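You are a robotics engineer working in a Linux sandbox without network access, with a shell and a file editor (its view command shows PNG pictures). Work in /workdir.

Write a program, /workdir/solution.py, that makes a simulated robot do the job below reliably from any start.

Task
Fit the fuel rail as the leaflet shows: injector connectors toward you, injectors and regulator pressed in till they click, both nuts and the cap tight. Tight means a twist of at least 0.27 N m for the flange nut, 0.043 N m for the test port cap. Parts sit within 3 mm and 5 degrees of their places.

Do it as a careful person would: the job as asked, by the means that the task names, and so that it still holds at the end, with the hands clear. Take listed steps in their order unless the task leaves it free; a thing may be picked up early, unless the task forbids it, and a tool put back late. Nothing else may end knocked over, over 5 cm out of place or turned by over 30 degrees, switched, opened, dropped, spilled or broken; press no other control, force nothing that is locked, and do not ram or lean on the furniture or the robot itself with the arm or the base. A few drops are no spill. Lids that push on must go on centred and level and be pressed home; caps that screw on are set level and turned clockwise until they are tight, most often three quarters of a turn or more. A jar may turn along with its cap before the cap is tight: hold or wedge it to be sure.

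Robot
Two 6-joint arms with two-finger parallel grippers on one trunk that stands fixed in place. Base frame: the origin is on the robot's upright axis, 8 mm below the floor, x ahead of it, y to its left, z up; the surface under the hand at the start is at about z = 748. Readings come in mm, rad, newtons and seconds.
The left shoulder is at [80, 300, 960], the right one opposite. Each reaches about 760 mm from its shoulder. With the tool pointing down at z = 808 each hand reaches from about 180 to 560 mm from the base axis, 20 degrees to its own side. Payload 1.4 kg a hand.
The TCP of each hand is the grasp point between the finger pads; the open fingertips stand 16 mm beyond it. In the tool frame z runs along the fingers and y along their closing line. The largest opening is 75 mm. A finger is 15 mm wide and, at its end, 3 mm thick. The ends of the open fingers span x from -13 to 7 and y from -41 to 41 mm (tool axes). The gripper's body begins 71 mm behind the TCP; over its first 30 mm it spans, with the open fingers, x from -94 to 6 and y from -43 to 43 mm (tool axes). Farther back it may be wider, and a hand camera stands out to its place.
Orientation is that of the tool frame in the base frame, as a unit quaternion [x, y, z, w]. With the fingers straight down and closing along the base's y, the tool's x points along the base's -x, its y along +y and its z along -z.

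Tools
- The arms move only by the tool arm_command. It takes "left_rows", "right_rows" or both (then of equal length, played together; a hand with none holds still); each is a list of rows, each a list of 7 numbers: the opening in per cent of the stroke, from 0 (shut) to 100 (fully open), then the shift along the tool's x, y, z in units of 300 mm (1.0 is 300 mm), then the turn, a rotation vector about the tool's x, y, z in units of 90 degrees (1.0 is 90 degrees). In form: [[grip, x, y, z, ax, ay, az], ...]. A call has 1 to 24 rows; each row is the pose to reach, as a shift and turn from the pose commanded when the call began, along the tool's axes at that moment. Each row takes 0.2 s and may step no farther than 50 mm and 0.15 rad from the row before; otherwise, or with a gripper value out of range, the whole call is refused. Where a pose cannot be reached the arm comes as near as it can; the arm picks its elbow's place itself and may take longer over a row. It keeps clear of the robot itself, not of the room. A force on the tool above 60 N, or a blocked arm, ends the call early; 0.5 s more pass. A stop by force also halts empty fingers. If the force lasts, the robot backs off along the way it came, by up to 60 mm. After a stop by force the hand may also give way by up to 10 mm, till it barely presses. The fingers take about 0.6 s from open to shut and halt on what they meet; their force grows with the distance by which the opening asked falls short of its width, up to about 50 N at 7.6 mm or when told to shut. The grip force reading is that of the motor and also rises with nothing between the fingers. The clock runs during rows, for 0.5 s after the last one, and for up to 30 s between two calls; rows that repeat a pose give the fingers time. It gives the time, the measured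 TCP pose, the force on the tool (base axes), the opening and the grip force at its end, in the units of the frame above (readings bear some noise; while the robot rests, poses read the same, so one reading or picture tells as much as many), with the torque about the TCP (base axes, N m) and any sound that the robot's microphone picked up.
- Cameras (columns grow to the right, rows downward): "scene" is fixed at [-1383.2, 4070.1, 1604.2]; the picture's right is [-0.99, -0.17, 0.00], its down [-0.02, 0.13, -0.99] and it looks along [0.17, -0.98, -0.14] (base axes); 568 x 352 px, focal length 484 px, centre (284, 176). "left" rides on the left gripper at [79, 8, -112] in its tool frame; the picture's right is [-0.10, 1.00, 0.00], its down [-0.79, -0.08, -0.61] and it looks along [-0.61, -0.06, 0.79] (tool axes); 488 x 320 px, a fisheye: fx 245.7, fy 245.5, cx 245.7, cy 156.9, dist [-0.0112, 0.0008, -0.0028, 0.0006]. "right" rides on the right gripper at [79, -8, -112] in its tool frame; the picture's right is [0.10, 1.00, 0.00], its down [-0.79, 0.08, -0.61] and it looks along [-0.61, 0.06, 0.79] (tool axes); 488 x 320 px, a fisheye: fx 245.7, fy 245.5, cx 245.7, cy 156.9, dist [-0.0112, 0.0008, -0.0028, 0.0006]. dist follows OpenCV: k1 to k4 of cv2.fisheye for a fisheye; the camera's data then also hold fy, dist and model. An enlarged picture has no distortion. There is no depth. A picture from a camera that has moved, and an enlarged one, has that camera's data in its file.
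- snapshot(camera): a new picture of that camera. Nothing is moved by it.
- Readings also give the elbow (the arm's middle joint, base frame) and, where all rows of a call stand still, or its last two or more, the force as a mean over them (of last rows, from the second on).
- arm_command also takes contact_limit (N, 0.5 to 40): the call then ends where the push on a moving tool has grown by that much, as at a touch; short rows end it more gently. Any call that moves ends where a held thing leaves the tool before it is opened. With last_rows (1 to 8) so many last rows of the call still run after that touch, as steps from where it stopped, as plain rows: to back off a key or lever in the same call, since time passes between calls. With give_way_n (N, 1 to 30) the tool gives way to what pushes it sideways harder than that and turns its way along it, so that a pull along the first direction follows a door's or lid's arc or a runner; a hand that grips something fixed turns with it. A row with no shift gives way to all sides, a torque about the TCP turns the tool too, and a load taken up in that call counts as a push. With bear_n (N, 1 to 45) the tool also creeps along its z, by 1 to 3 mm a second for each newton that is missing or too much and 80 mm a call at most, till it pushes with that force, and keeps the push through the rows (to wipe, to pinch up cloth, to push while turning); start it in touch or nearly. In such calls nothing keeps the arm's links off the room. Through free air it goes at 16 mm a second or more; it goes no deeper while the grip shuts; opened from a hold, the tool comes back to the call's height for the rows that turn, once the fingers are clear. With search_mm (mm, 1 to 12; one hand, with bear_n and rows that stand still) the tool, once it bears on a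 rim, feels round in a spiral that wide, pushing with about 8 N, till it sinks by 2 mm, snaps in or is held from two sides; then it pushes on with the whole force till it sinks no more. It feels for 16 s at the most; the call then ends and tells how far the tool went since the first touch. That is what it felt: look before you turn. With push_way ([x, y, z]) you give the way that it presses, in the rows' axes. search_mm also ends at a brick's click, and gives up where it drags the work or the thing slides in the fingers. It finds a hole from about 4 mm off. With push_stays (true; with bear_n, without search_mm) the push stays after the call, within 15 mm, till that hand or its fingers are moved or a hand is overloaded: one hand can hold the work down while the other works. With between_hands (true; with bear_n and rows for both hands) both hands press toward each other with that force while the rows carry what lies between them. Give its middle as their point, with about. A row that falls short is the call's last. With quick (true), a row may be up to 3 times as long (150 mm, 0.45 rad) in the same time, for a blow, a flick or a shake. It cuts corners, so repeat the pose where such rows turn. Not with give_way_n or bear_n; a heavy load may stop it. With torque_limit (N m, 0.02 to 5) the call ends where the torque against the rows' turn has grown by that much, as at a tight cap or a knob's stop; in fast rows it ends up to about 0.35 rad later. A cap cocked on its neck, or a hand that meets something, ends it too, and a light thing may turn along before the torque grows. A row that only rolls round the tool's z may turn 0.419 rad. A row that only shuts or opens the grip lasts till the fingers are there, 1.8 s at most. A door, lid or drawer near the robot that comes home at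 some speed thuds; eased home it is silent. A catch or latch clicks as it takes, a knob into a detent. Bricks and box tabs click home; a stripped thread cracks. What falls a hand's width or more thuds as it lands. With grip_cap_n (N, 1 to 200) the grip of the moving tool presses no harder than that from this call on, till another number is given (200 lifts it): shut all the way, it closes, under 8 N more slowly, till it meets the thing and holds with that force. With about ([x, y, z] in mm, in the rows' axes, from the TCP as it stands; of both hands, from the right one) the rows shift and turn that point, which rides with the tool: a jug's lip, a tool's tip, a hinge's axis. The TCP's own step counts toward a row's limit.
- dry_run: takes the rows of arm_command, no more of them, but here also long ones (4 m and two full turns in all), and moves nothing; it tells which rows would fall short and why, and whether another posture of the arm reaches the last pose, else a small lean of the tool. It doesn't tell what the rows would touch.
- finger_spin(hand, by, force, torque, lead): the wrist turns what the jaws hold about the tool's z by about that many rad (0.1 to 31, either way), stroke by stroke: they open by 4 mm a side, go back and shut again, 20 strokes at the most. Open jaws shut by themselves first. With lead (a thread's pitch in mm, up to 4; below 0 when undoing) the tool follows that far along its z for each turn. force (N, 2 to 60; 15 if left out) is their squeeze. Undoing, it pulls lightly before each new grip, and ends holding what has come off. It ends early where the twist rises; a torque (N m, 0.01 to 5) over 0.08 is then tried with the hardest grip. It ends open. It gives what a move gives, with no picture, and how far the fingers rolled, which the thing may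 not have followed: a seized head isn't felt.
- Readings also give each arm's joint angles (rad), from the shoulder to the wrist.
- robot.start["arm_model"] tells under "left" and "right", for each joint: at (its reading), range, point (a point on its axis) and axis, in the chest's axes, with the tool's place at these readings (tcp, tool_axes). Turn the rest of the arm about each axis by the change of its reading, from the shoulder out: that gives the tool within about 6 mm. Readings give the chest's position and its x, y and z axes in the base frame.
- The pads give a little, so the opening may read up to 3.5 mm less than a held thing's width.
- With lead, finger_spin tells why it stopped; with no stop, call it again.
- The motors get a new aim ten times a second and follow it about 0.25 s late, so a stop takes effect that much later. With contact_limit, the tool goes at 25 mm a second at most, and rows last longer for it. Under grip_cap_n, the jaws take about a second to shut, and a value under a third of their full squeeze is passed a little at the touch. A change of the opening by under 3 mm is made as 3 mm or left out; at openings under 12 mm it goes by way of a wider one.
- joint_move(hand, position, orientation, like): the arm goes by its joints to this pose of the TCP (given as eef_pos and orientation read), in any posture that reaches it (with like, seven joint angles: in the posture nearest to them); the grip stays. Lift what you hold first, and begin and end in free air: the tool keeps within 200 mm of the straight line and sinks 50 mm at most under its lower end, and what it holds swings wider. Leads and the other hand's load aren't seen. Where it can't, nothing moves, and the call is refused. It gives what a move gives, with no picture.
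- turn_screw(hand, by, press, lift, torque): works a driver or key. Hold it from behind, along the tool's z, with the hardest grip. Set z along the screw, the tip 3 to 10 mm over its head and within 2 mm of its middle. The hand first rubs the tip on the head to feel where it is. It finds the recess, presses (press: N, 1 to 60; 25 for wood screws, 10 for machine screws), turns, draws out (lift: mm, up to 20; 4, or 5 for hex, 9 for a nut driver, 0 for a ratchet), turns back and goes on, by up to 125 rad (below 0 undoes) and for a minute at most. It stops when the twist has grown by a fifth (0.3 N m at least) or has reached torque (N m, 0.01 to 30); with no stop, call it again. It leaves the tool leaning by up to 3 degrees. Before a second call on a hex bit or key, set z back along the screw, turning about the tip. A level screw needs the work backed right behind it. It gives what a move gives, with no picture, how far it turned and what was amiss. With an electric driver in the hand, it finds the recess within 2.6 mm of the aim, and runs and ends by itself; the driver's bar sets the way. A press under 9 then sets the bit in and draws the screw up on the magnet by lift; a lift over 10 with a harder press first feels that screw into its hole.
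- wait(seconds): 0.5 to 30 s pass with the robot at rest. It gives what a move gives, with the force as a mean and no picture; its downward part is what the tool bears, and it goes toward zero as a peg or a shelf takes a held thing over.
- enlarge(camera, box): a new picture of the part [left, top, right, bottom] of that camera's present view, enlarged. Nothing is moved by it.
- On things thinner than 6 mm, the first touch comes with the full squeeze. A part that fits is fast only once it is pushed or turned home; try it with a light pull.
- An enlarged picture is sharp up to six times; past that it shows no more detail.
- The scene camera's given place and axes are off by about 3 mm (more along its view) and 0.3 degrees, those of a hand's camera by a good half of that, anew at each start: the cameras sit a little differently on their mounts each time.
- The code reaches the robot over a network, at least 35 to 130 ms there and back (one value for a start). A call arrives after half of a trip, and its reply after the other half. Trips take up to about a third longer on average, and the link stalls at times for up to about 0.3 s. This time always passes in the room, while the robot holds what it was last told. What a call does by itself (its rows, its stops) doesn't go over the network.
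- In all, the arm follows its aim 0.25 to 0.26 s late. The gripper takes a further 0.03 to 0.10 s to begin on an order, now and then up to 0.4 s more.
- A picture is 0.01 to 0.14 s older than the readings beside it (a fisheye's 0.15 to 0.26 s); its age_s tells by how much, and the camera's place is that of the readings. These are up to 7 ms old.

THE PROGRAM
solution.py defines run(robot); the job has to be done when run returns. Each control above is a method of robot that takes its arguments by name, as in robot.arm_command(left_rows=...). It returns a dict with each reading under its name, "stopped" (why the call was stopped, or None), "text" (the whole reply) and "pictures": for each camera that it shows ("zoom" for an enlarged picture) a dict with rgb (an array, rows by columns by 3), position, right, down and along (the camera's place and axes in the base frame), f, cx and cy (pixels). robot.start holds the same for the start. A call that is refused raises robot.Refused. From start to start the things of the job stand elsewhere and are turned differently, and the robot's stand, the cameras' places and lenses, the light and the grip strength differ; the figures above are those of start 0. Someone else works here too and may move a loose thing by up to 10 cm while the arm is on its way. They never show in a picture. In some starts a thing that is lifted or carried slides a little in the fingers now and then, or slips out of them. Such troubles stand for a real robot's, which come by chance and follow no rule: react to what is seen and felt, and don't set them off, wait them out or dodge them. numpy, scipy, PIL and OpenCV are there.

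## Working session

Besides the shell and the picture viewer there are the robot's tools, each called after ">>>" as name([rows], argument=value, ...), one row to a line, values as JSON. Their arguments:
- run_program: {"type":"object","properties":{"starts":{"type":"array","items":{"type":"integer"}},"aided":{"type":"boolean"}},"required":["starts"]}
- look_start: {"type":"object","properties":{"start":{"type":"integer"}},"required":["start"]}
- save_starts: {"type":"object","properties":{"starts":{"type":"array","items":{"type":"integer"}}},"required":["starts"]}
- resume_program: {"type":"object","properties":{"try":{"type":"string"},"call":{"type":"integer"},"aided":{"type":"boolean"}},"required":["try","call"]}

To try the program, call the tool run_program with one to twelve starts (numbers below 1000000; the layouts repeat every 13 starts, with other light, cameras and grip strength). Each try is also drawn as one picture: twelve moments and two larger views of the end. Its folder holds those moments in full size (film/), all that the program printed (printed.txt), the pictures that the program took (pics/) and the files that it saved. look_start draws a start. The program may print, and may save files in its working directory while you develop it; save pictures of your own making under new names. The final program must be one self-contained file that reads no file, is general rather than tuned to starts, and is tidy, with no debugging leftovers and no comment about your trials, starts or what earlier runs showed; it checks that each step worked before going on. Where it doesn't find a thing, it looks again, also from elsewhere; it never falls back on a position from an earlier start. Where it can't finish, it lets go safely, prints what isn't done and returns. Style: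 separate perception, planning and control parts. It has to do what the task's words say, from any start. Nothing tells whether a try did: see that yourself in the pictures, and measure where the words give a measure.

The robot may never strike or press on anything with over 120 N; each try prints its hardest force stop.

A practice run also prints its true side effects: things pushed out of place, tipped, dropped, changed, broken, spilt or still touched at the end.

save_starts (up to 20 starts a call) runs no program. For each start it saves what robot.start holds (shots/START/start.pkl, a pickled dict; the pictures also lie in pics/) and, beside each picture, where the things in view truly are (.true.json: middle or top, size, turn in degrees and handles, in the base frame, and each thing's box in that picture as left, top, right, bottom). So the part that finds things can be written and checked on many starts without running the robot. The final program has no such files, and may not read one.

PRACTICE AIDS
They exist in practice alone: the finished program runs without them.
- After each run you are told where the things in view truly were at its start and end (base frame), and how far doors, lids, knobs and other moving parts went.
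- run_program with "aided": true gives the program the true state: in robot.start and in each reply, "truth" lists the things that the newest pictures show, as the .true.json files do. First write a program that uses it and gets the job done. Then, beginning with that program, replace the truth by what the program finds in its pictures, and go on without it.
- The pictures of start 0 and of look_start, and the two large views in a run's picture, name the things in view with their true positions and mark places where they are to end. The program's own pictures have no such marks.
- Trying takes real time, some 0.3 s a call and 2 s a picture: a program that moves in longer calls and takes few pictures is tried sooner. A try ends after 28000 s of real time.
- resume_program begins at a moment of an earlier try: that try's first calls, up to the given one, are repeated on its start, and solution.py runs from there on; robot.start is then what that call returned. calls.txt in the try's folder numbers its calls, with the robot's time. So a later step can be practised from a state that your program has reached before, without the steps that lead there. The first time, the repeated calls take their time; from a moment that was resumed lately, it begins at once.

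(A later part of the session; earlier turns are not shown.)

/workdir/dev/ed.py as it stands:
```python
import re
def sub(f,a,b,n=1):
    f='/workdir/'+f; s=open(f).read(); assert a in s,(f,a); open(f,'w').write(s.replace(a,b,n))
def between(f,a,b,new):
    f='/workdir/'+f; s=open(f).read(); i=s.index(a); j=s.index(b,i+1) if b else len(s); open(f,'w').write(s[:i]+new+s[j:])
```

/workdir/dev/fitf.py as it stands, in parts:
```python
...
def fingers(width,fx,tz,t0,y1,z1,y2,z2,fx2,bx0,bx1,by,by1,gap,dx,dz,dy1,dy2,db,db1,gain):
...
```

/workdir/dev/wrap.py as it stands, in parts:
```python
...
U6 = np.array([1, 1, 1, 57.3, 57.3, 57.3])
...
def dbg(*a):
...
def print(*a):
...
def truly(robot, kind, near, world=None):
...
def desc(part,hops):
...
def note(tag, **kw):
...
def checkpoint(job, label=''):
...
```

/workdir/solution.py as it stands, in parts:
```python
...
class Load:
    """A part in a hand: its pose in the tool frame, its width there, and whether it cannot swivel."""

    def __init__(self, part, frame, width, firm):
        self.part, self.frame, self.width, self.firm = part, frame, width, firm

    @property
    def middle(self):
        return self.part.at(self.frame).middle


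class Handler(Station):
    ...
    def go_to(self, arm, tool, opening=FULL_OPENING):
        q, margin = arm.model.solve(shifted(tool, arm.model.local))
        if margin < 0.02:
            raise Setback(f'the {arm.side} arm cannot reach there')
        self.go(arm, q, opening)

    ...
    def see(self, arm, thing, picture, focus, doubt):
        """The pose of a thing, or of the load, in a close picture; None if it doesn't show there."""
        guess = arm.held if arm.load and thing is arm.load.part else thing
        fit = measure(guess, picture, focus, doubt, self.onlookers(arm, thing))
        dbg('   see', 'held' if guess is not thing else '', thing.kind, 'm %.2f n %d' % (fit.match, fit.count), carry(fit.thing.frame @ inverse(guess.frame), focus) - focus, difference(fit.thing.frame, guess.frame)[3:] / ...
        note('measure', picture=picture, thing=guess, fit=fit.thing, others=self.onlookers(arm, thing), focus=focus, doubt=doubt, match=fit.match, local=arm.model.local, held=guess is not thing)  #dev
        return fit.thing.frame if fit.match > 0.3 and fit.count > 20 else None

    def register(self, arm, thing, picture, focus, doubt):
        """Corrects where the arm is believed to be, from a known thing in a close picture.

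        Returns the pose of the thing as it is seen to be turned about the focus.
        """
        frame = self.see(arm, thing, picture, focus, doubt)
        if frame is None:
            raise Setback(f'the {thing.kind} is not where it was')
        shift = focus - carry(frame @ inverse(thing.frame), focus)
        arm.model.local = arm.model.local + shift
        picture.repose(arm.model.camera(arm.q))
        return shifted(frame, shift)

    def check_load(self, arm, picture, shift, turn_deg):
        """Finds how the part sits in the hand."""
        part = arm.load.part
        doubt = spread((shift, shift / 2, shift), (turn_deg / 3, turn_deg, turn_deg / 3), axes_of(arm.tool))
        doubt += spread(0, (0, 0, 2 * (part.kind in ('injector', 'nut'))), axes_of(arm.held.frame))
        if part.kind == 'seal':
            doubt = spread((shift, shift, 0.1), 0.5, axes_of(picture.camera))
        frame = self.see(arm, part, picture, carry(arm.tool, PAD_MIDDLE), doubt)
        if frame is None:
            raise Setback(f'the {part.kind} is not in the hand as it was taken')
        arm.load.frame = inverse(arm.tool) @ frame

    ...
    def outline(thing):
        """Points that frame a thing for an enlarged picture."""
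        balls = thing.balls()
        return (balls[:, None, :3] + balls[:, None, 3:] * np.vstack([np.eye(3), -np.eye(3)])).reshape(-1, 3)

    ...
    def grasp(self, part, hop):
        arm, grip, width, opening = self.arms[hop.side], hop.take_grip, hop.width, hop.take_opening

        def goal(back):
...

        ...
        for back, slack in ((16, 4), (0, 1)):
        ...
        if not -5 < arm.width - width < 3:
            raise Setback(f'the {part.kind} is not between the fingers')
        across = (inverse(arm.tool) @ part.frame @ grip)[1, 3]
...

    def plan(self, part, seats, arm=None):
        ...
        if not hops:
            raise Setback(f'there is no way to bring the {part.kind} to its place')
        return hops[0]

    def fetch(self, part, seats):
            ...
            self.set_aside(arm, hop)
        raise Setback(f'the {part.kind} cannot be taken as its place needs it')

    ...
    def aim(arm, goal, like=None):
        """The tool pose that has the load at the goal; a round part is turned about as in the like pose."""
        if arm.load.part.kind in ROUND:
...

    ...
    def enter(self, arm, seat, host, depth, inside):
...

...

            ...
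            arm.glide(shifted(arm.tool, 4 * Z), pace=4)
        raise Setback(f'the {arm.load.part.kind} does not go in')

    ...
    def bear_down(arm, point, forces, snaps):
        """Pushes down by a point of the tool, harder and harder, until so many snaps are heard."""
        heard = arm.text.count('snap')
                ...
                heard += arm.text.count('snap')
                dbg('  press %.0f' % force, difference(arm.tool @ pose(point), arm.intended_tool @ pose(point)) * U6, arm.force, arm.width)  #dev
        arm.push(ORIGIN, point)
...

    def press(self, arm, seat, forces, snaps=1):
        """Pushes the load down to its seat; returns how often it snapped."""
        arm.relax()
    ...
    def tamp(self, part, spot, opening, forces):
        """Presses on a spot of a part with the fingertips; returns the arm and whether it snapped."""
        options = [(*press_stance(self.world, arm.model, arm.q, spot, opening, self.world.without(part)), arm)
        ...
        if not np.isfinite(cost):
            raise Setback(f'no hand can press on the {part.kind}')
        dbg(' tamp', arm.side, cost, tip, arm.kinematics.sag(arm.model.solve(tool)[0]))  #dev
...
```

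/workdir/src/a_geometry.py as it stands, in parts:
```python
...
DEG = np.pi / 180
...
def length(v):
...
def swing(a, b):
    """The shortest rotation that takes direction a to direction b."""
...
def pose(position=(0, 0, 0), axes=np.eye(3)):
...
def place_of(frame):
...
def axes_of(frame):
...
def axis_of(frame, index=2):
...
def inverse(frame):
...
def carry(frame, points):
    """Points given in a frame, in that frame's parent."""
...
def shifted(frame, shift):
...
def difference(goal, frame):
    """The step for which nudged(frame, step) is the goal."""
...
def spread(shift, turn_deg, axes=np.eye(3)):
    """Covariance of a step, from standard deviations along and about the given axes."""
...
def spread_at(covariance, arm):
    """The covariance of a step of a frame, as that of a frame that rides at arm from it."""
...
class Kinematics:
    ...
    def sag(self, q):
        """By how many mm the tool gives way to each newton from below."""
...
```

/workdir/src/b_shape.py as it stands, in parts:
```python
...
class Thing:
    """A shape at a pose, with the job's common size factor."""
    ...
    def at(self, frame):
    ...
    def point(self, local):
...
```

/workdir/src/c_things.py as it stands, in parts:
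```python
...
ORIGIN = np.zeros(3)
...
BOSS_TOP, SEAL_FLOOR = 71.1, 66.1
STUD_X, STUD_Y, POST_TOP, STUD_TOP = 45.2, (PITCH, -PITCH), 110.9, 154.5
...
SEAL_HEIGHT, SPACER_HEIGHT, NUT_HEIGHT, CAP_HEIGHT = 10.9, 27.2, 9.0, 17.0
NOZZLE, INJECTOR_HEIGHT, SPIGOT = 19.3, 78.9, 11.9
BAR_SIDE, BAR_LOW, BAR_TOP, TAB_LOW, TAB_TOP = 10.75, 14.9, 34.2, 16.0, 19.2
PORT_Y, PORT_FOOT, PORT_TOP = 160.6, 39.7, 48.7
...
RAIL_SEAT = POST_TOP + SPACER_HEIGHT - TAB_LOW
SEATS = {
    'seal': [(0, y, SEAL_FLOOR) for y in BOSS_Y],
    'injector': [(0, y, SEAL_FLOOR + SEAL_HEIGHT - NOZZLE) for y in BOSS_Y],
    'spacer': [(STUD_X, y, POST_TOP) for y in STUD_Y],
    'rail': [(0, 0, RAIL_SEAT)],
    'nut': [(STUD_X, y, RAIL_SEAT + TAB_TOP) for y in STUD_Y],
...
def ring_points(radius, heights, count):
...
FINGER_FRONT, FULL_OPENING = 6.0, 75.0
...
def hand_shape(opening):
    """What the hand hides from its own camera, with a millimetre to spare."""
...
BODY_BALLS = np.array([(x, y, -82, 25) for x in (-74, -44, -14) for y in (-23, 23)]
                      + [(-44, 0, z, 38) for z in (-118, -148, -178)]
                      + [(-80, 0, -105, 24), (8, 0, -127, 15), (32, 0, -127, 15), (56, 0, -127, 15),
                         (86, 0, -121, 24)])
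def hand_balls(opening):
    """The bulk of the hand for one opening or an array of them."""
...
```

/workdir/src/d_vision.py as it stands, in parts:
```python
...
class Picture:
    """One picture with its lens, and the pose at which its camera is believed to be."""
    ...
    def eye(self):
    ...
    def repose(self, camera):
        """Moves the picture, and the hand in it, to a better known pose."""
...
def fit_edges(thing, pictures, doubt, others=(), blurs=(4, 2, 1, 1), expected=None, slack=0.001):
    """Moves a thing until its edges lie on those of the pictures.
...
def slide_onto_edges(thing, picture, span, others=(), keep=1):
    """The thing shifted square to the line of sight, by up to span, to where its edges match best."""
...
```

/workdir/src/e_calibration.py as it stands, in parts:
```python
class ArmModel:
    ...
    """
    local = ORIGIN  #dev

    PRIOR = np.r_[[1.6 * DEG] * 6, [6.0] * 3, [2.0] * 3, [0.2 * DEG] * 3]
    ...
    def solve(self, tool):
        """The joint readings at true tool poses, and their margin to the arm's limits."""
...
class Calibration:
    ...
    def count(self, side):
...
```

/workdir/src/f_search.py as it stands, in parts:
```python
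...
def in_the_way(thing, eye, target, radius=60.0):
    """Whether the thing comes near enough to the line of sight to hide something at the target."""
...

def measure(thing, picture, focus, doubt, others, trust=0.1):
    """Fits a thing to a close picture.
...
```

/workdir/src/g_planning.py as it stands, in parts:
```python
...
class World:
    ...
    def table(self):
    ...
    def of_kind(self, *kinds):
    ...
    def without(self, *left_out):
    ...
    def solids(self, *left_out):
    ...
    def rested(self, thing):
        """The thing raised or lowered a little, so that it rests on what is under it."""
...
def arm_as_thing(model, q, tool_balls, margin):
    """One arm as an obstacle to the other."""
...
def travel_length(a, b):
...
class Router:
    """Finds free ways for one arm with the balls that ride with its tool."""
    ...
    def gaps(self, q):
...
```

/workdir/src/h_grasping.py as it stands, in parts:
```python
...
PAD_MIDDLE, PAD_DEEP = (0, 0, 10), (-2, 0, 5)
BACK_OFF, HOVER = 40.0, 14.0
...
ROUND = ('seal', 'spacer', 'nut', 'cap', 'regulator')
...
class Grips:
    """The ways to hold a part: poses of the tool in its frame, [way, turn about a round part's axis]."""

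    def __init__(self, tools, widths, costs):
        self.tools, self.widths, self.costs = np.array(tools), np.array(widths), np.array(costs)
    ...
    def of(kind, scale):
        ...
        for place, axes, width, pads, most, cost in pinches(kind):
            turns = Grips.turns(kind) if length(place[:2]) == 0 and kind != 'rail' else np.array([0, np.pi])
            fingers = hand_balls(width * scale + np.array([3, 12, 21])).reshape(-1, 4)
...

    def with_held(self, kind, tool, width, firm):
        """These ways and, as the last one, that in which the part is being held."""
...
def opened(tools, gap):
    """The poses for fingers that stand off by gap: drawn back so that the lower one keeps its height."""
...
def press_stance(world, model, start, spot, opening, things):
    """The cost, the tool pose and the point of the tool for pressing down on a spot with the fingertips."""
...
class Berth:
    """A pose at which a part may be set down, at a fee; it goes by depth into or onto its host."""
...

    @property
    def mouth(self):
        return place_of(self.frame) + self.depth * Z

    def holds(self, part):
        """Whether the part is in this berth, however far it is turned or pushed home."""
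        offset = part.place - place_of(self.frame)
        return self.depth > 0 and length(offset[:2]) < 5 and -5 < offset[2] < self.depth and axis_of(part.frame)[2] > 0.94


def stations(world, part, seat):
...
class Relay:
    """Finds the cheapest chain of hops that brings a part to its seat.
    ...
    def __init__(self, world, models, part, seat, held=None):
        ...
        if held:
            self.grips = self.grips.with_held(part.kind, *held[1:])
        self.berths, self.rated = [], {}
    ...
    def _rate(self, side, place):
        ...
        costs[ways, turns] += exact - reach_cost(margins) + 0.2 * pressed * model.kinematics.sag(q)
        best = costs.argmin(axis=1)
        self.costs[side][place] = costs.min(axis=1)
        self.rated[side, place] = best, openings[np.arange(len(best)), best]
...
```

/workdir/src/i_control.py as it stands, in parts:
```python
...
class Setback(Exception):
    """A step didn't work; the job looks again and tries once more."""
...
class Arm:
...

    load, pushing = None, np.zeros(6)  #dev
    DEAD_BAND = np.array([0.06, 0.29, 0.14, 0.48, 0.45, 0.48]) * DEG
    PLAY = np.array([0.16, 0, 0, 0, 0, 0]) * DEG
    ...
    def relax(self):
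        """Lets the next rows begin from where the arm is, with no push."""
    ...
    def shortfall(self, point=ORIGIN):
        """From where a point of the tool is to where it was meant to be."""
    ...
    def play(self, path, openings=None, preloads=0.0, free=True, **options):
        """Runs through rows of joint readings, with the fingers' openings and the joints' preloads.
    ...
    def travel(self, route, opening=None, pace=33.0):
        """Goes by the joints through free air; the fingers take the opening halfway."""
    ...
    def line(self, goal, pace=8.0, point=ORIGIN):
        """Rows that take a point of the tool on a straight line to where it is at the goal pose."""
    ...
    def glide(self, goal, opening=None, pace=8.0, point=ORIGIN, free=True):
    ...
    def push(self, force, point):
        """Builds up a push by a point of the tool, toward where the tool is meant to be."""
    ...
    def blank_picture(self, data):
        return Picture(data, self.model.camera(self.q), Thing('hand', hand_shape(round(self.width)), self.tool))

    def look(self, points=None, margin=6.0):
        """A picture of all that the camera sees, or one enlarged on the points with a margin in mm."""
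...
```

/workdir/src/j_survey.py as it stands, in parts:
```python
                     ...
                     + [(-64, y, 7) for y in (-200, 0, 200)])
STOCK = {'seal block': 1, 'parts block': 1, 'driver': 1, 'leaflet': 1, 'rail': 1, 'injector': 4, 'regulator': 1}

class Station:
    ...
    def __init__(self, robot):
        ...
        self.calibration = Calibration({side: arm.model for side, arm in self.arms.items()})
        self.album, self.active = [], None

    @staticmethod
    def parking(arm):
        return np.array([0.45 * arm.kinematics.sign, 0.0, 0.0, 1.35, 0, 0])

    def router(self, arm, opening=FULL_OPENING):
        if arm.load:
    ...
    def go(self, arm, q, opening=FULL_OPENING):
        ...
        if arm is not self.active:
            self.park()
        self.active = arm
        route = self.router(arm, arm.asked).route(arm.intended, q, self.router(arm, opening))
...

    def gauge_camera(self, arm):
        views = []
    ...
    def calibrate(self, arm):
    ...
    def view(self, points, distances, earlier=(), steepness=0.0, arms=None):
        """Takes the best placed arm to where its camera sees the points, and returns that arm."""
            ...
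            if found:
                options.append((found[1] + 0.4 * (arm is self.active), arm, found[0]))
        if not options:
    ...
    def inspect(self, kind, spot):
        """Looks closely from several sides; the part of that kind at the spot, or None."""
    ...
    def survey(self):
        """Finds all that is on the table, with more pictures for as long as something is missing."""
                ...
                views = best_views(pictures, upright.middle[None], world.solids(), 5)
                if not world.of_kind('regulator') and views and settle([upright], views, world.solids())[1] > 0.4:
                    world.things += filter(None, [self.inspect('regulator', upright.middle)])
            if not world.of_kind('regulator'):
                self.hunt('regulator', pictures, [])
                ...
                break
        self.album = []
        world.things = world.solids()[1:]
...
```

```bash
cd /workdir && cat > /tmp/e.py <<'EOF'
exec(open('/workdir/dev/ed.py').read())
# measure: several pictures
between('src/f_search.py','def measure(',None,'''def measure(thing, pictures, focus, doubt, others, trust=0.1):
    """Fits a thing to close pictures.

    doubt is the covariance of its pose at the point focus; trust is what the pictures count
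    against it, given that the errors of neighbouring edges go together.
    """
    per_mm = np.mean([picture.focal[0] / length(focus - picture.eye) for picture in pictures])
    others = [other for other in others if any(in_the_way(other, picture.eye, focus, 110) for picture in pictures)]
    span = 2.5 * np.sqrt(np.diag(doubt)[:3].max())
    doubt = spread_at(doubt, thing.place - focus)
    blurs = np.maximum(per_mm * np.array([1.0, 0.7, 0.45, 0.3, 0.2, 0.15]), 1)
    starts = [thing]
    for picture in (pictures[0], pictures[-1])[:len(pictures)]:
        starts += slide_onto_edges(starts[len(starts) > 1], picture, span, others, keep=3)
    fits = [fit_edges(start, pictures, doubt * np.sqrt(trust), others, blurs[:4], thing.frame) for start in starts]
    fits = [fit_edges(fit.thing, pictures, doubt * trust, others, blurs[3:], thing.frame) for fit in fits]
    strays = [difference(fit.thing.frame, thing.frame) for fit in fits]
    merits = [fit.match * min(1, fit.count / 40) - 0.008 * stray @ np.linalg.solve(doubt, stray)
              for fit, stray in zip(fits, strays)]
    return fits[int(np.argmax(merits))]
''')
sub('src/h_grasping.py','''    @staticmethod
    def turns(kind):
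        return np.arange(0, 360, 60 if kind == 'nut' else 15) * DEG

''','')
sub('src/h_grasping.py','''    def __init__(self, tools, widths, costs):''','''    TURNS = np.arange(0, 360, 15) * DEG

    def __init__(self, tools, widths, costs):''')
sub('src/h_grasping.py','Grips.turns(kind)','Grips.TURNS',9)
sub('src/h_grasping.py','def with_held(self, kind, tool','def with_held(self, tool')
sub('src/h_grasping.py','with_held(part.kind, *held[1:])','with_held(*held[1:])')
sub('src/h_grasping.py','''        best = costs.argmin(axis=1)
''','''        if self.part.kind == 'nut' and place == 0:
            costs[:, np.arange(len(Grips.TURNS)) % 4 > 0] = np.inf
        if self.part.kind in THREADED and place == 1:
            stroke = np.cumprod([np.roll(costs, turns, axis=1) < 1.5 for turns in range(1, 9)], axis=0)
            costs += np.tensordot([0.6, 0.4, 0.3, 0.2, 0.05, 0.05, 0.05, 0.05], 1 - stroke, 1)
        best = costs.argmin(axis=1)
''')
sub('src/h_grasping.py',"'regulator')\n","'regulator')\nTHREADED = ('nut', 'cap')\n")
between('src/j_survey.py','    def router(self','    def gauge_camera','''    def other(self, arm):
        return next(other for other in self.arms.values() if other is not arm)

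    def bystanders(self, arm, *left_out):
        """All but the left out things and the arm's own load; also the other arm, if it is at work."""
        other = self.other(arm)
        things = self.world.without(*left_out, *(each.load.part for each in (arm, other) if each.load))
        if other.load:
            things += [other.hand, arm_as_thing(other.model, other.q, BODY_BALLS, 25)]
            things += [other.held] * all(other.load.part is not thing for thing in left_out)
        return things

    def router(self, arm, opening=FULL_OPENING):
        balls = hand_balls(opening)
        if arm.load:
            balls = np.vstack([hand_balls(arm.width), arm.load.part.at(arm.load.frame).balls()])
        return Router(self.world, arm.model, self.bystanders(arm), balls)

    def move(self, arm, q, opening=FULL_OPENING):
        route = self.router(arm, arm.asked).route(arm.intended, q, self.router(arm, opening))
        if route is None:
            raise Setback(f'the {arm.side} arm finds no way')
        arm.travel(route, None if arm.load else opening)
        arm.model.local = ORIGIN

    def park(self, arm):
        if travel_length(arm.q, self.parking(arm)) > 20:
            self.move(arm, self.parking(arm))

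    def go(self, arm, q, opening=FULL_OPENING):
        """Takes an arm through free air, and an empty hand to the opening; an idle arm first makes way."""
        if not self.other(arm).load:
            self.park(self.other(arm))
        self.move(arm, q, opening)

''')
sub('src/j_survey.py',"        self.album, self.active = [], None","        self.album = []")
sub('src/j_survey.py',"        self.park()\n","        self.park(arm)\n")
sub('src/j_survey.py',"0.4 * (arm is self.active)","0.4 * (travel_length(arm.q, self.parking(arm)) > 20)")
sub('src/i_control.py','''    @property
    def held(self):''','''    @property
    def camera(self):
        return self.model.camera(self.q)

    @property
    def hand(self):
        return Thing('hand', hand_shape(round(self.width)), self.tool)

    @property
    def held(self):''')
sub('src/i_control.py',"Picture(data, self.model.camera(self.q), Thing('hand', hand_shape(round(self.width)), self.tool))","Picture(data, self.camera, self.hand)")
sub('src/i_control.py',"    load, pushing = None, np.zeros(6)  #dev\n","")
sub('src/e_calibration.py',"    local = ORIGIN  #dev\n","")
EOF
python3 /tmp/e.py
cat > src/k_handling.py <<'EOF'
SQUEEZE = {'seal': 200, 'injector': 200, 'spacer': 35, 'rail': 200, 'nut': 35, 'cap': 12, 'regulator': 200}
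SEAL_PINCH, MOST_SAG = 1.5, 66.0


class Load:
    """A part in a hand: its pose in the tool frame, its width there, and whether it cannot swivel."""

    def __init__(self, part, frame, width, firm):
        self.part, self.frame, self.width, self.firm = part, frame, width, firm

    @property
    def middle(self):
        return self.part.at(self.frame).middle


class Observer(Station):
    """Measures things in close pictures."""

    @staticmethod
    def outline(thing):
        """Points that frame a thing for an enlarged picture."""
        balls = thing.balls()
        return (balls[:, None, :3] + balls[:, None, 3:] * np.vstack([np.eye(3), -np.eye(3)])).reshape(-1, 3)

    def see(self, thing, pictures, focus, doubt):
        """The pose of a thing, held or not, in close pictures; None if it doesn't show there."""
        guess, others = thing, self.world.solids(thing)
        for arm in self.arms.values():
            if arm.load and arm.load.part is thing:
                guess, others = arm.held, others + [arm.hand]
            elif arm.load:
                others = self.world.solids(thing, arm.load.part) + [arm.hand, arm.held]
        fit = measure(guess, pictures, focus, doubt, others)
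        dbg('   see', 'held' if guess is not thing else '', thing.kind, 'm %.2f n %d' % (fit.match, fit.count), carry(fit.thing.frame @ inverse(guess.frame), focus) - focus, difference(fit.thing.frame, guess.frame)[3:] / DEG)  #dev
        for picture in pictures: note('measure', picture=picture, thing=guess, fit=fit.thing, others=others, focus=focus, doubt=doubt, match=fit.match, held=guess is not thing)  #dev
        return fit.thing.frame if fit.match > 0.3 and fit.count > 20 else None

    def register(self, arm, thing, pictures, focus, doubt):
        """Corrects where the arm and its pictures are believed to be, from a known thing in them.

        Returns the pose of the thing as it is seen to be turned about the focus.
        """
        frame = self.see(thing, pictures, focus, doubt)
        if frame is None:
            raise Setback(f'the {thing.kind} is not where it was')
        shift = focus - carry(frame @ inverse(thing.frame), focus)
        arm.model.local = arm.model.local + shift
        for picture in pictures:
            picture.repose(thing.frame @ inverse(frame) @ picture.camera)
        return shifted(frame, shift)

    def check_load(self, arm, pictures, shift, turn_deg):
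        """Finds how the part sits in the hand."""
        part = arm.load.part
        doubt = spread((shift, shift / 2, shift), (turn_deg / 3, turn_deg, turn_deg / 3), axes_of(arm.tool))
        doubt += spread(0, (0, 0, 2 * (part.kind in ('injector', 'nut'))), axes_of(arm.held.frame))
        if part.kind == 'seal' and len(pictures) == 1:
            doubt = spread((shift, shift, 0.1), 0.5, axes_of(pictures[0].camera))
        frame = self.see(part, pictures, carry(arm.tool, PAD_MIDDLE), doubt)
        if frame is None:
            raise Setback(f'the {part.kind} is not in the hand as it was taken')
        arm.load.frame = inverse(arm.tool) @ frame

    def mouths(self, arm, berth):
        """The points at which the load will meet its host."""
        if arm.load.part.kind == 'rail':
            return self.world.manifold.point([(STUD_X, y, STUD_TOP) for y in STUD_Y])
        return berth.mouth[None]

    def post_viewers(self, arm, berth):
        """The arms whose cameras see the load over its berth; the free one is brought to look from aside."""
        mouths, viewers = self.mouths(arm, berth), []
        for viewer in (arm, self.other(arm)):
            try:
                if viewer is not arm:
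                    points = np.vstack([mouth + ring_points(15, (1, 9), 5) for mouth in mouths])
                    self.view(points, (230, 300, 380, 470), [arm.camera], 0.4 * len(mouths), [viewer])
                self.register(viewer, berth.host, [viewer.look(mouths, 85)], berth.mouth, spread(2.5, 0.3))
                viewers.append(viewer)
            except Setback as setback:
                dbg('  no view', viewer.side, setback)  #dev
                continue
        return viewers

    def sight(self, arm, berth, viewers):
        """Finds where the load is against the mouth of its berth."""
        mouths, seen = self.mouths(arm, berth), []
        scenes = [np.vstack([self.outline(arm.held), berth.mouth + ring_points(20, [-20, 0], 6)])]
        scenes += [mouth + ring_points(30, [-45, 5], 6) for mouth in mouths if len(mouths) > 1]
        for viewer in viewers:
            pictures = [viewer.look(scene, 4) for scene in scenes[:1 if viewer is arm else None]]
            try:
                self.register(viewer, berth.host, pictures, berth.mouth, spread(0.6, 0.2))
            except Setback:
                continue
            seen += pictures
        if not seen:
            raise Setback(f'the place of the {arm.load.part.kind} is not to be seen')
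        self.check_load(arm, seen, 1.5, 3)
        dbg('  sight', arm.held.place - berth.mouth, truly(arm.robot, arm.load.part.kind, arm.held.middle))  #dev


class Handler(Observer):
    """Takes parts up and sets them down, guided by the hands' cameras."""

    def go_to(self, arm, tool, opening=FULL_OPENING):
        q, margin = arm.model.solve(shifted(tool, arm.model.local))
        if margin < 0.02:
            raise Setback(f'the {arm.side} arm cannot reach there')
        self.go(arm, q, opening)

    @staticmethod
    def home_in(arm, goal, point=ORIGIN, tolerance=1.2):
        for _ in range(3):
            arm.glide(goal, point=point)
            if length(arm.shortfall(point)) < tolerance:
                break

    def plan(self, part, seat, arm=None):
        """The first hop of the best way for a part, which the arm may be holding, to its seat."""
        held = arm and (arm.side, inverse(arm.load.frame), arm.load.width, arm.load.firm)
        cost, hops = Relay(self.world, {side: arm.model for side, arm in self.arms.items()}, part, seat, held).plan()
        dbg(' plan', part.kind, '%.2f' % cost, desc(part, hops))  #dev
        if not hops:
            raise Setback(f'there is no way to bring the {part.kind} to its place')
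        return hops[0]

    def grasp(self, part, hop):
        arm, grip, width, opening = self.arms[hop.side], hop.take_grip, hop.width, hop.take_opening

        def goal(back):
            return opened(part.frame @ grip, (opening - width) / 2) @ pose(-back * Z)

        upright = axis_of(part.frame)[2] > 0.99 and part.kind != 'injector'
        turn = (0.3, 0.3, 6 if part.kind == 'nut' else 1) if upright else (2, 2, 3)
        self.go_to(arm, part.frame @ grip @ pose(-BACK_OFF * Z), opening)
        for back, slack in ((16, 4), (0, 1)):
            pinch = carry(part.frame @ grip, PAD_MIDDLE)
            part.frame = self.register(arm, part, [arm.look(self.outline(part), 2 + 2 * slack)], pinch, spread(slack, turn))
            self.home_in(arm, goal(back), tolerance=1.3 + back)
        dbg('  at grip', arm.shortfall(), arm.force)  #dev
        arm.relax()
        rows = arm.line(arm.tool @ inverse(goal(0)) @ part.frame @ grip, 3)
        shut = width - SEAL_PINCH if part.kind == 'seal' else 0
        arm.play(np.vstack([rows, rows[-1], rows[-1]]), np.r_[np.linspace(opening, width + 2, len(rows) + 1)[1:-1], [shut] * 3],
                 free=False, grip_cap_n=SQUEEZE[part.kind])
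        dbg('  gripped', arm.width, round(width, 1), arm.shortfall(), arm.force)  #dev
        if not -5 < arm.width - width < 3:
            raise Setback(f'the {part.kind} is not between the fingers')
        across = (inverse(arm.tool) @ part.frame @ grip)[1, 3]
        arm.load = Load(part, pose(-across * Y) @ inverse(arm.tool) @ part.frame, width, hop.firm)
        return arm

    def twist(self, arm, berth):
        """Turns the load where it stands to its pose in the berth; False if the hand has no room for that."""
        foot = place_of(arm.load.frame)
        arm.relax()
        try:
            rows = arm.line(self.aim(arm, pose(arm.held.place, axes_of(berth.frame))), 25, foot)
        except Setback:
            return False
        if Router(self.world, arm.model, self.bystanders(arm), hand_balls(arm.width)).gaps(rows).min() < 1:
            return False
        arm.play(np.vstack([rows, rows[-1]]), free=False)
        dbg('  twisted', len(rows), difference(arm.held.frame, berth.frame) * U6)  #dev
        return True

    def lift(self, arm, hop, seat):
        """Lifts the load; returns the hop, or another one if the part has shifted in the fingers."""
        arm.glide(shifted(arm.tool, 25 * Z), pace=5)
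        self.check_load(arm, [arm.look(self.outline(arm.held))], 1.5, 3)
        strayed = difference(inverse(arm.load.frame), hop.take_grip)
        if length(strayed[:3]) > 4 or length(strayed[3:]) > 8 * DEG:
            return self.plan(arm.load.part, seat, arm)
        return hop

    def deliver(self, part, seat):
        """Moves a part, by as many hops as it takes, until it is held in the mouth of its seat."""
        for _ in range(8):
            arm = next((arm for arm in self.arms.values() if arm.load), None)
            hop = self.plan(part, seat, arm)
            if not arm:
                arm = self.grasp(part, hop)
                if not (hop.berth.holds(part) and self.twist(arm, hop.berth)):
                    hop = self.lift(arm, hop, seat)
                    self.set_down(arm, hop)
            else:
                self.set_down(arm, hop)
            if hop.berth is seat:
                return arm, hop
            self.lower(arm, hop.berth, -1.5)
            self.let_go(arm, hop.put_opening)
            if not hop.berth.host:
                part.frame = self.world.rested(part).frame
        raise Setback(f'the {part.kind} cannot be taken as its place needs it')

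    @staticmethod
    def aim(arm, goal, like=None):
        """The tool pose that has the load at the goal; a round part is turned about as in the like pose."""
        if arm.load.part.kind in ROUND:
            held = axes_of((arm.intended_tool if like is None else like) @ arm.load.frame)
            goal = pose(place_of(goal), swing(held[:, 2], axis_of(goal)) @ held)
        return goal @ inverse(arm.load.frame)

    def set_down(self, arm, hop):
        berth = hop.berth
        self.go_to(arm, shifted(self.aim(arm, berth.frame, berth.frame @ hop.put_grip), (berth.depth + HOVER) * Z))
        if berth.host:
            self.enter(arm, berth)
        else:
            arm.glide(self.aim(arm, shifted(berth.frame, 5 * Z)))

    def enter(self, arm, berth):
        """Brings the load, from above, some way into the mouth of a berth."""
        def move(height, pace):
            arm.glide(self.aim(arm, shifted(berth.frame, (berth.depth + height) * Z + aside)), None, pace,
                      place_of(arm.load.frame), height > 0)
            dbg('  at', height, arm.held.place - berth.mouth, difference(arm.tool, self.aim(arm, berth.frame))[3:] / DEG, arm.force)  #dev
            return (berth.mouth - arm.held.place)[2]

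        def astray():
            tips = carry(inverse(arm.tool), self.mouths(arm, berth))
            miss = carry(arm.tool, tips) - carry(self.aim(arm, berth.frame), tips)
            return length(miss[:, :2]).max() > 1.5 or axis_of(arm.held.frame)[2] < np.cos(1.5 * DEG)

        inside, aside = min(7.0, berth.depth + 1), ORIGIN
        viewers = self.post_viewers(arm, berth)
        move(6, 8)
        for aside in np.vstack([ORIGIN, ORIGIN, ORIGIN, ring_points(1.3, [0], 4)]):
            self.sight(arm, berth, viewers)
            if astray():
                move(4, 5)
            if move(-3.5, 3) > min(1.5, inside - 3) and (inside < 5 or move(-inside, 3) > inside - 3.5):
                return
            arm.glide(shifted(arm.tool, 5 * Z), pace=4)
        raise Setback(f'the {arm.load.part.kind} does not go in')

    @staticmethod
    def lower(arm, berth, height):
        """Goes straight down until the load is at that height over its pose in the berth, or rests."""
        arm.glide(shifted(arm.tool, (place_of(berth.frame) - arm.held.place + height)[2] * Z), pace=4, free=False)
        dbg('  lowered', arm.held.place - place_of(berth.frame), arm.force)  #dev

    @staticmethod
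    def bear_down(arm, point, forces, snaps):
        """Pushes down by a point of the tool, harder and harder, until so many snaps are heard."""
        heard = arm.text.count('snap')
        for force in np.unique(np.minimum(forces, MOST_SAG / arm.kinematics.sag(arm.q))):
            if heard < snaps:
                arm.push(-force * Z, point)
                heard += arm.text.count('snap')
                dbg('  press %.0f' % force, difference(arm.tool @ pose(point), arm.intended_tool @ pose(point)) * U6, arm.force, arm.width)  #dev
        arm.push(ORIGIN, point)
        dbg('  eased', difference(arm.tool @ pose(point), arm.intended_tool @ pose(point)) * U6, arm.force)  #dev
        return heard + arm.text.count('snap')

    def press(self, arm, seat, forces, snaps=1):
        """Pushes the load down to its seat; returns how often it snapped."""
        self.lower(arm, seat, 0)
        return self.bear_down(arm, np.array(PAD_MIDDLE), forces, snaps)

    def tamp(self, part, spot, opening, forces):
        """Presses on a spot of a part with the fingertips; returns the arm and whether it snapped."""
        options = [(*press_stance(self.world, arm.model, arm.q, spot, opening, self.world.without(part)), arm)
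                   for arm in self.arms.values()]
        cost, tool, tip, arm = min(options, key=lambda option: option[0])
        if not np.isfinite(cost):
            raise Setback(f'no hand can press on the {part.kind}')
        dbg(' tamp', arm.side, cost, tip, arm.kinematics.sag(arm.model.solve(tool)[0]))  #dev
        self.go_to(arm, shifted(tool, 8 * Z) @ pose(-18 * Z), opening)
        self.register(arm, self.world.manifold, [arm.look(spot[None], 85)], spot, spread(2.5, 0.3))
        self.home_in(arm, shifted(tool, 7 * Z), tip, 2)
        arm.glide(tool, pace=3, free=False)
        heard = self.bear_down(arm, tip, forces, 1)
        arm.glide(shifted(tool, 6 * Z) @ pose(-25 * Z))
        return arm, heard

    def let_go(self, arm, opening):
        self.park(self.other(arm))
        arm.load.part.frame = arm.held.frame
        gap, arm.load = (opening - arm.load.width) / 2, None
        arm.relax()
        rows = np.vstack([arm.intended, arm.line(opened(arm.tool, gap), 2)])
        arm.play(np.vstack([rows, rows[-1]]), np.r_[np.linspace(arm.width + 4, opening, len(rows)), opening], free=False)
        arm.glide(arm.tool @ pose(-BACK_OFF * Z))
EOF
cat > src/l_job.py <<'EOF'
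DEPTHS = {'seal': BOSS_TOP - SEAL_FLOOR, 'injector': NOZZLE, 'spacer': STUD_TOP - POST_TOP,
          'rail': STUD_TOP - RAIL_SEAT - TAB_LOW, 'nut': STUD_TOP - RAIL_SEAT - TAB_TOP,
          'cap': PORT_TOP - PORT_FOOT, 'regulator': SPIGOT}
PUSHES = (14, 20, 27, 35, 44)


class Job(Handler):
    """The steps of the leaflet."""

    def __init__(self, robot):
        super().__init__(robot)
        self.fitted = []

    def free_seats(self, kind):
        """The seats of that kind which are still to be filled, the one farthest from the arms first."""
        manifold = self.world.manifold
        host = self.world.of_kind('rail')[0] if kind in ('cap', 'regulator') else manifold
        seats = [Berth(pose(place, axes_of(manifold.frame)), 0.0, host, DEPTHS[kind] * manifold.scale)
                 for place in manifold.point(SEATS[kind])]
        seats = [seat for seat in seats if not any(part.kind == kind and seat.holds(part) for part in self.fitted)]
        return sorted(seats, key=lambda seat: -min(length(seat.mouth - arm.kinematics.base) for arm in self.arms.values()))

    def fit_seal(self, part, seat):
        arm, hop = self.deliver(part, Berth(shifted(seat.frame, 2 * Z), 0.0, seat.host, seat.depth - 2))
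        self.let_go(arm, hop.put_opening)
        part.frame = seat.frame
        return self.tamp(part, part.point(SEAL_HEIGHT * Z), 15 * part.scale, [18])[0]

    def fit_injector(self, part, seat):
        arm, hop = self.deliver(part, seat)
        snapped = self.press(arm, seat, PUSHES if hop.firm else [])
        self.let_go(arm, hop.put_opening)
        if not snapped:
            raise Setback(f'the {part.kind} has not clicked')
        return arm

    fit_regulator = fit_injector

    def fit_spacer(self, part, seat):
        arm, hop = self.deliver(part, seat)
        self.lower(arm, seat, 2)
        self.let_go(arm, hop.put_opening)
        return arm

    def fit_rail(self, part, seat):
        arm, hop = self.deliver(part, seat)
        self.press(arm, seat, PUSHES, 4)
        self.let_go(arm, hop.put_opening)
        return arm

    def fit(self, part, seat):
        arm = getattr(self, 'fit_' + part.kind)(part, seat)
        part.frame = seat.frame
        pictures = [arm.look(self.outline(part), 10)]
        dbg('RESULT', truly(arm.robot, part.kind, part.middle))  #dev
        self.fitted.append(part)
        self.register(arm, self.world.manifold, pictures, part.place, spread(1, 0.3))
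        self.see(part, pictures, part.place, spread(1, 4))

    def relocate(self, part):
        """Looks for a part where it was, then round about, then all over the table."""
        self.world.things.remove(part)
        self.world.things += filter(None, [self.inspect(part.kind, part.middle)])

    def recover(self, part):
        for arm in self.arms.values():
            if arm.load and arm.width > arm.load.width - 6:
                arm.glide(shifted(arm.tool, 15 * Z))
                return
            if self.router(arm, arm.width).gaps(arm.q) < 10:
                arm.load = None
                arm.grip(min(arm.width + 12, FULL_OPENING))
                arm.glide(arm.tool @ pose(-BACK_OFF * Z))
            arm.load = None
        if part.kind != 'rail':
            self.relocate(part)

    def fit_all(self, kind):
        for _ in range(len(SEATS[kind]) + 3):
            seats = self.free_seats(kind)
            parts = [part for part in self.world.of_kind(kind) if part not in self.fitted]
            if not (seats and parts):
                break
            held = [arm.load.part for arm in self.arms.values() if arm.load]
            part, seat = min(((part, seat) for part in held or parts for seat in seats),
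                             key=lambda pair: (not pair[1].holds(pair[0]), seats.index(pair[1]), pair[0].place[0]))
            try:
                self.fit(part, seat)
            except Setback as setback:
                dbg('SETBACK', setback)  #dev
                self.recover(part)
        return not self.free_seats(kind)

    def look_round(self):
        for arm in self.arms.values():
            arm.travel([self.parking(arm)])
        for arm in self.arms.values():
            self.calibrate(arm)
        self.survey()
EOF
cat > dev/x6.py <<'EOF'

def experiment(robot, S):
    def mark(label):
        a = S.arms['left']; a.grip(a.asked); checkpoint(S, label)
    if S is None:
        S = Job(robot); S.look_round(); mark('surveyed')
    for kind in KINDS:
        ok = S.fit_all(kind); mark(kind)
        if not ok: return print('not done', kind)
KINDS = ['seal', 'injector', 'spacer', 'rail']
EOF
python3 dev/build.py exp=dev/x6.py
```

```text
2852 lines
```

>>> run_program(starts=[22,24,16,20], aided=true)

```text
start 22: the program ran to its end; ended at 369 s after 144 calls; force stops 0; side effects: fr seal0 is still touched; picture: runs/041_start22/film.png
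truly, at the start (base frame, mm): injector seal middle [334.0, 389.0, 765.0], turned -104.0 degrees; injector seal middle [389.0, 375.0, 765.0], turned -104.0 degrees; injector seal middle [444.0, 362.0, 765.0], turned -104.0 degrees; injector seal middle [498.0, 348.0, 765.0], turned -104.0 degrees; fuel rail middle [358.0, 47.0, 757.0], turned -83.0 degrees; rail spacer middle [445.0, -245.0, 766.0], turned -84.0 degrees; rail spacer middle [501.0, -240.0, 766.0], turned -84.0 degrees; green injector middle [291.0, 458.0, 744.0], turned -171.0 degrees; green injector middle [606.0, 213.0, 744.0], turned -24.0 degrees; green injector middle [481.0, 238.0, 745.0], turned 83.0 degrees; green injector middle [353.0, 498.0, 744.0], turned 121.0 degrees; flange nut middle [451.0, -305.0, 758.0], turned -84.0 degrees; flange nut middle [507.0, -300.0, 758.0], turned -84.0 degrees; pressure regulator middle [569.0, -160.0, 752.0], turned -55.0 degrees; test port cap middle [568.0, -293.0, 761.0], turned -84.0 degrees; nut driver middle [464.0, -421.0, 804.0], turned -109.0 degrees
truly, at the end (base frame, mm): injector seal middle [334.0, 390.0, 790.0], turned -104.0 degrees; injector seal middle [389.0, 375.0, 765.0], turned -104.0 degrees; injector seal middle [444.0, 362.0, 765.0], turned -104.0 degrees; injector seal middle [498.0, 348.0, 765.0], turned -104.0 degrees; fuel rail middle [358.0, 47.0, 757.0], turned -83.0 degrees; rail spacer middle [445.0, -245.0, 766.0], turned -84.0 degrees; rail spacer middle [501.0, -240.0, 766.0], turned -84.0 degrees; green injector middle [291.0, 458.0, 744.0], turned -171.0 degrees; green injector middle [606.0, 213.0, 744.0], turned -24.0 degrees; green injector middle [353.0, 498.0, 744.0], turned 121.0 degrees; flange nut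 middle [451.0, -305.0, 758.0], turned -84.0 degrees; flange nut middle [507.0, -300.0, 758.0], turned -84.0 degrees; pressure regulator middle [569.0, -160.0, 752.0], turned -55.0 degrees; test port cap middle [568.0, -293.0, 761.0], turned -84.0 degrees; injector block middle [408.0, 336.0, 748.0], turned -104.0 degrees; nut driver middle [464.0, -421.0, 804.0], turned -109.0 degrees
CRASH ValueError: operands could not be broadcast together with shapes (0,3) (0,)

start 24: the program ran to its end; ended at 372 s after 143 calls; force stops 0; side effects: fr seal0 is still touched; picture: runs/041_start24/film.png
truly, at the start (base frame, mm): injector seal middle [364.0, 364.0, 773.0], turned -89.0 degrees; injector seal middle [422.0, 365.0, 773.0], turned -89.0 degrees; injector seal middle [480.0, 366.0, 773.0], turned -89.0 degrees; injector seal middle [539.0, 368.0, 773.0], turned -89.0 degrees; fuel rail middle [409.0, 11.0, 764.0], turned -73.0 degrees; rail spacer middle [444.0, -248.0, 774.0], turned -92.0 degrees; rail spacer middle [502.0, -251.0, 774.0], turned -92.0 degrees; green injector middle [474.0, 253.0, 752.0], turned 60.0 degrees; green injector middle [636.0, 369.0, 752.0], turned -137.0 degrees; green injector middle [688.0, 225.0, 752.0], turned -144.0 degrees; flange nut middle [441.0, -310.0, 765.0], turned -92.0 degrees; flange nut middle [499.0, -313.0, 765.0], turned -92.0 degrees; pressure regulator middle [596.0, -147.0, 768.0], turned 142.0 degrees; test port cap middle [562.0, -315.0, 769.0], turned -92.0 degrees; rail parts block middle [530.0, -283.0, 756.0], turned -92.0 degrees; nut driver middle [622.0, -448.0, 813.0], turned -58.0 degrees
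truly, at the end (base frame, mm): injector seal middle [365.0, 365.0, 799.0], turned -88.0 degrees; injector seal middle [422.0, 365.0, 773.0], turned -89.0 degrees; injector seal middle [480.0, 366.0, 773.0], turned -89.0 degrees; injector seal middle [539.0, 368.0, 773.0], turned -89.0 degrees; fuel rail middle [409.0, 11.0, 764.0], turned -73.0 degrees; rail spacer middle [444.0, -248.0, 774.0], turned -92.0 degrees; rail spacer middle [502.0, -251.0, 774.0], turned -92.0 degrees; green injector middle [636.0, 369.0, 752.0], turned -137.0 degrees; green injector middle [580.0, 185.0, 760.0], turned -83.0 degrees; green injector middle [688.0, 225.0, 752.0], turned -144.0 degrees; flange nut middle [441.0, -310.0, 765.0], turned -92.0 degrees; flange nut middle [499.0, -313.0, 765.0], turned -92.0 degrees; pressure regulator middle [596.0, -147.0, 768.0], turned 142.0 degrees; test port cap middle [562.0, -315.0, 769.0], turned -92.0 degrees; injector block middle [452.0, 332.0, 755.0], turned -89.0 degrees; nut driver middle [622.0, -448.0, 813.0], turned -58.0 degrees
CRASH ValueError: operands could not be broadcast together with shapes (0,3) (0,)

start 16: the program ran to its end; ended at 399 s after 149 calls; force stops 0; side effects: fr seal0 is still touched; picture: runs/041_start16/film.png
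truly, at the start (base frame, mm): injector seal middle [431.0, 234.0, 763.0], turned -67.0 degrees; injector seal middle [486.0, 257.0, 763.0], turned -67.0 degrees; injector seal middle [541.0, 281.0, 763.0], turned -67.0 degrees; injector seal middle [596.0, 304.0, 763.0], turned -67.0 degrees; fuel rail middle [395.0, -80.0, 754.0], turned -95.0 degrees; rail spacer middle [345.0, -320.0, 764.0], turned -91.0 degrees; rail spacer middle [404.0, -322.0, 764.0], turned -91.0 degrees; green injector middle [570.0, 87.0, 750.0], turned -110.0 degrees; green injector middle [667.0, 281.0, 741.0], turned -152.0 degrees; green injector middle [289.0, 255.0, 741.0], turned 177.0 degrees; green injector middle [511.0, 332.0, 741.0], turned -10.0 degrees; flange nut middle [343.0, -384.0, 755.0], turned -91.0 degrees; flange nut middle [403.0, -385.0, 755.0], turned -91.0 degrees; pressure regulator middle [469.0, -327.0, 767.0], turned -91.0 degrees; test port cap middle [468.0, -387.0, 759.0], turned -91.0 degrees; rail parts block middle [433.0, -354.0, 745.0], turned -91.0 degrees
truly, at the end (base frame, mm): injector seal middle [431.0, 234.0, 787.0], turned -67.0 degrees; injector seal middle [486.0, 257.0, 763.0], turned -67.0 degrees; injector seal middle [541.0, 281.0, 763.0], turned -67.0 degrees; injector seal middle [596.0, 304.0, 763.0], turned -67.0 degrees; fuel rail middle [395.0, -80.0, 754.0], turned -95.0 degrees; rail spacer middle [345.0, -320.0, 764.0], turned -91.0 degrees; rail spacer middle [404.0, -322.0, 764.0], turned -91.0 degrees; green injector middle [570.0, 87.0, 750.0], turned -110.0 degrees; green injector middle [667.0, 281.0, 741.0], turned -152.0 degrees; green injector middle [289.0, 255.0, 741.0], turned 177.0 degrees; green injector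 middle [511.0, 332.0, 741.0], turned -10.0 degrees; flange nut middle [343.0, -384.0, 755.0], turned -91.0 degrees; flange nut middle [403.0, -385.0, 755.0], turned -91.0 degrees; pressure regulator middle [469.0, -327.0, 767.0], turned -91.0 degrees; test port cap middle [468.0, -387.0, 759.0], turned -91.0 degrees; injector block middle [527.0, 237.0, 745.0], turned -67.0 degrees
CRASH ValueError: operands could not be broadcast together with shapes (0,3) (0,)

start 20: the program ran to its end; ended at 349 s after 143 calls; force stops 0; side effects: fr seal0 is still touched; picture: runs/041_start20/film.png
truly, at the start (base frame, mm): injector seal middle [378.0, 291.0, 772.0], turned -85.0 degrees; injector seal middle [437.0, 296.0, 772.0], turned -85.0 degrees; injector seal middle [496.0, 302.0, 772.0], turned -85.0 degrees; injector seal middle [555.0, 307.0, 772.0], turned -85.0 degrees; fuel rail middle [414.0, -12.0, 763.0], turned -80.0 degrees; rail spacer middle [407.0, -294.0, 772.0], turned -82.0 degrees; rail spacer middle [466.0, -285.0, 772.0], turned -82.0 degrees; green injector middle [519.0, 186.0, 750.0], turned 93.0 degrees; green injector middle [492.0, 362.0, 750.0], turned -150.0 degrees; green injector middle [383.0, 385.0, 750.0], turned 116.0 degrees; flange nut middle [416.0, -356.0, 764.0], turned -82.0 degrees; flange nut middle [475.0, -348.0, 764.0], turned -82.0 degrees; pressure regulator middle [691.0, -131.0, 759.0], turned -36.0 degrees; test port cap middle [538.0, -339.0, 768.0], turned -82.0 degrees; injector block middle [469.0, 265.0, 754.0], turned -85.0 degrees; rail parts block middle [500.0, -312.0, 754.0], turned -82.0 degrees
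truly, at the end (base frame, mm): injector seal middle [381.0, 291.0, 798.0], turned -85.0 degrees; injector seal middle [437.0, 296.0, 772.0], turned -85.0 degrees; injector seal middle [496.0, 302.0, 772.0], turned -85.0 degrees; fuel rail middle [414.0, -12.0, 763.0], turned -80.0 degrees; rail spacer middle [407.0, -294.0, 772.0], turned -82.0 degrees; rail spacer middle [466.0, -285.0, 772.0], turned -82.0 degrees; green injector middle [658.0, 174.0, 750.0], turned -101.0 degrees; green injector middle [492.0, 362.0, 750.0], turned -150.0 degrees; green injector middle [383.0, 385.0, 750.0], turned 116.0 degrees; flange nut middle [416.0, -356.0, 764.0], turned -82.0 degrees; flange nut middle [475.0, -348.0, 764.0], turned -82.0 degrees; pressure regulator middle [691.0, -131.0, 759.0], turned -36.0 degrees; test port cap middle [538.0, -339.0, 768.0], turned -82.0 degrees; injector block middle [469.0, 265.0, 754.0], turned -85.0 degrees; nut driver middle [548.0, -473.0, 812.0], turned -88.0 degrees; rail parts block middle [500.0, -312.0, 754.0], turned -82.0 degrees
CRASH ValueError: operands could not be broadcast together with shapes (0,3) (0,)
```

```bash
cd /workdir && tail -12 runs/041_start22/dbg.txt; cat dev/fake.py; ls runs/041_start*/state*
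```

```text
  File "solution.py", line 390, in distance
    rows = np.flatnonzero((np.abs(points - self.middle) < self.size / 2 + horizon).all(axis=1))
    val = self.func(instance)
  File "solution.py", line 370, in middle
    return (self.bounds[0].min(axis=0) + self.bounds[1].max(axis=0)) / 2
    val = self.func(instance)
  File "solution.py", line 366, in bounds
    return middles - extents, middles + extents
ValueError: operands could not be broadcast together with shapes (0,3) (0,) 
[144] wall 342 cpu 61 calls wall 258
class Fake:
    """kinematic stand-in: perfect tracking, black pictures"""
    Refused=RuntimeError
    def __init__(s,arms):
        s.cmd={k:a.command for k,a in arms.items()}; s.width={k:a.width for k,a in arms.items()}; s.lens={k:a.lens for k,a in arms.items()}; s.rows=0; s.calls=0
        for a in arms.values(): a.robot=s; a.DEAD_BAND=np.zeros(6)
    def reply(s):
        r=dict(stopped=None,text='')
        for k,T in s.cmd.items():
            kin=Kinematics(k); q=kin.solve(T)[0]; sg=kin.sign
            r.update({k+'_eef_pos':place_of(T),k+'_orientation':Rotation.from_matrix(axes_of(T)).as_quat(),k+'_width':s.width[k],k+'_force':np.zeros(3),k+'_wrist_torque':np.zeros(3),k+'_joint angles':[-sg*q[0],q[1],0,q[2]+np.pi/2,q[3],sg*q[4]+np.pi/2,-sg*q[5]]})
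        return r
    def arm_command(s,**kw):
        for k in s.cmd:
            if k+'_rows' in kw:
                r=np.array(kw[k+'_rows']); P=s.cmd[k]@pose(r[:,1:4]*300,rotation(r[:,4:]*np.pi/2)); d=difference(P,np.concatenate([[s.cmd[k]],P[:-1]]))
                assert length(d[:,:3]).max()<50 and length(d[:,3:]).max()<.15,d
                s.cmd[k]=P[-1]; s.width[k]=r[-1,0]*.75; s.rows+=len(r); s.calls+=1
        return s.reply()
    def snapshot(s,camera): return dict(pictures={camera:s.lens[camera]})
    def enlarge(s,camera,box): return dict(pictures={'zoom':s.lens[camera]})
runs/041_start16/state_139.pkl
runs/041_start20/state_134.pkl
runs/041_start22/state_135.pkl
runs/041_start24/state_132.pkl
```

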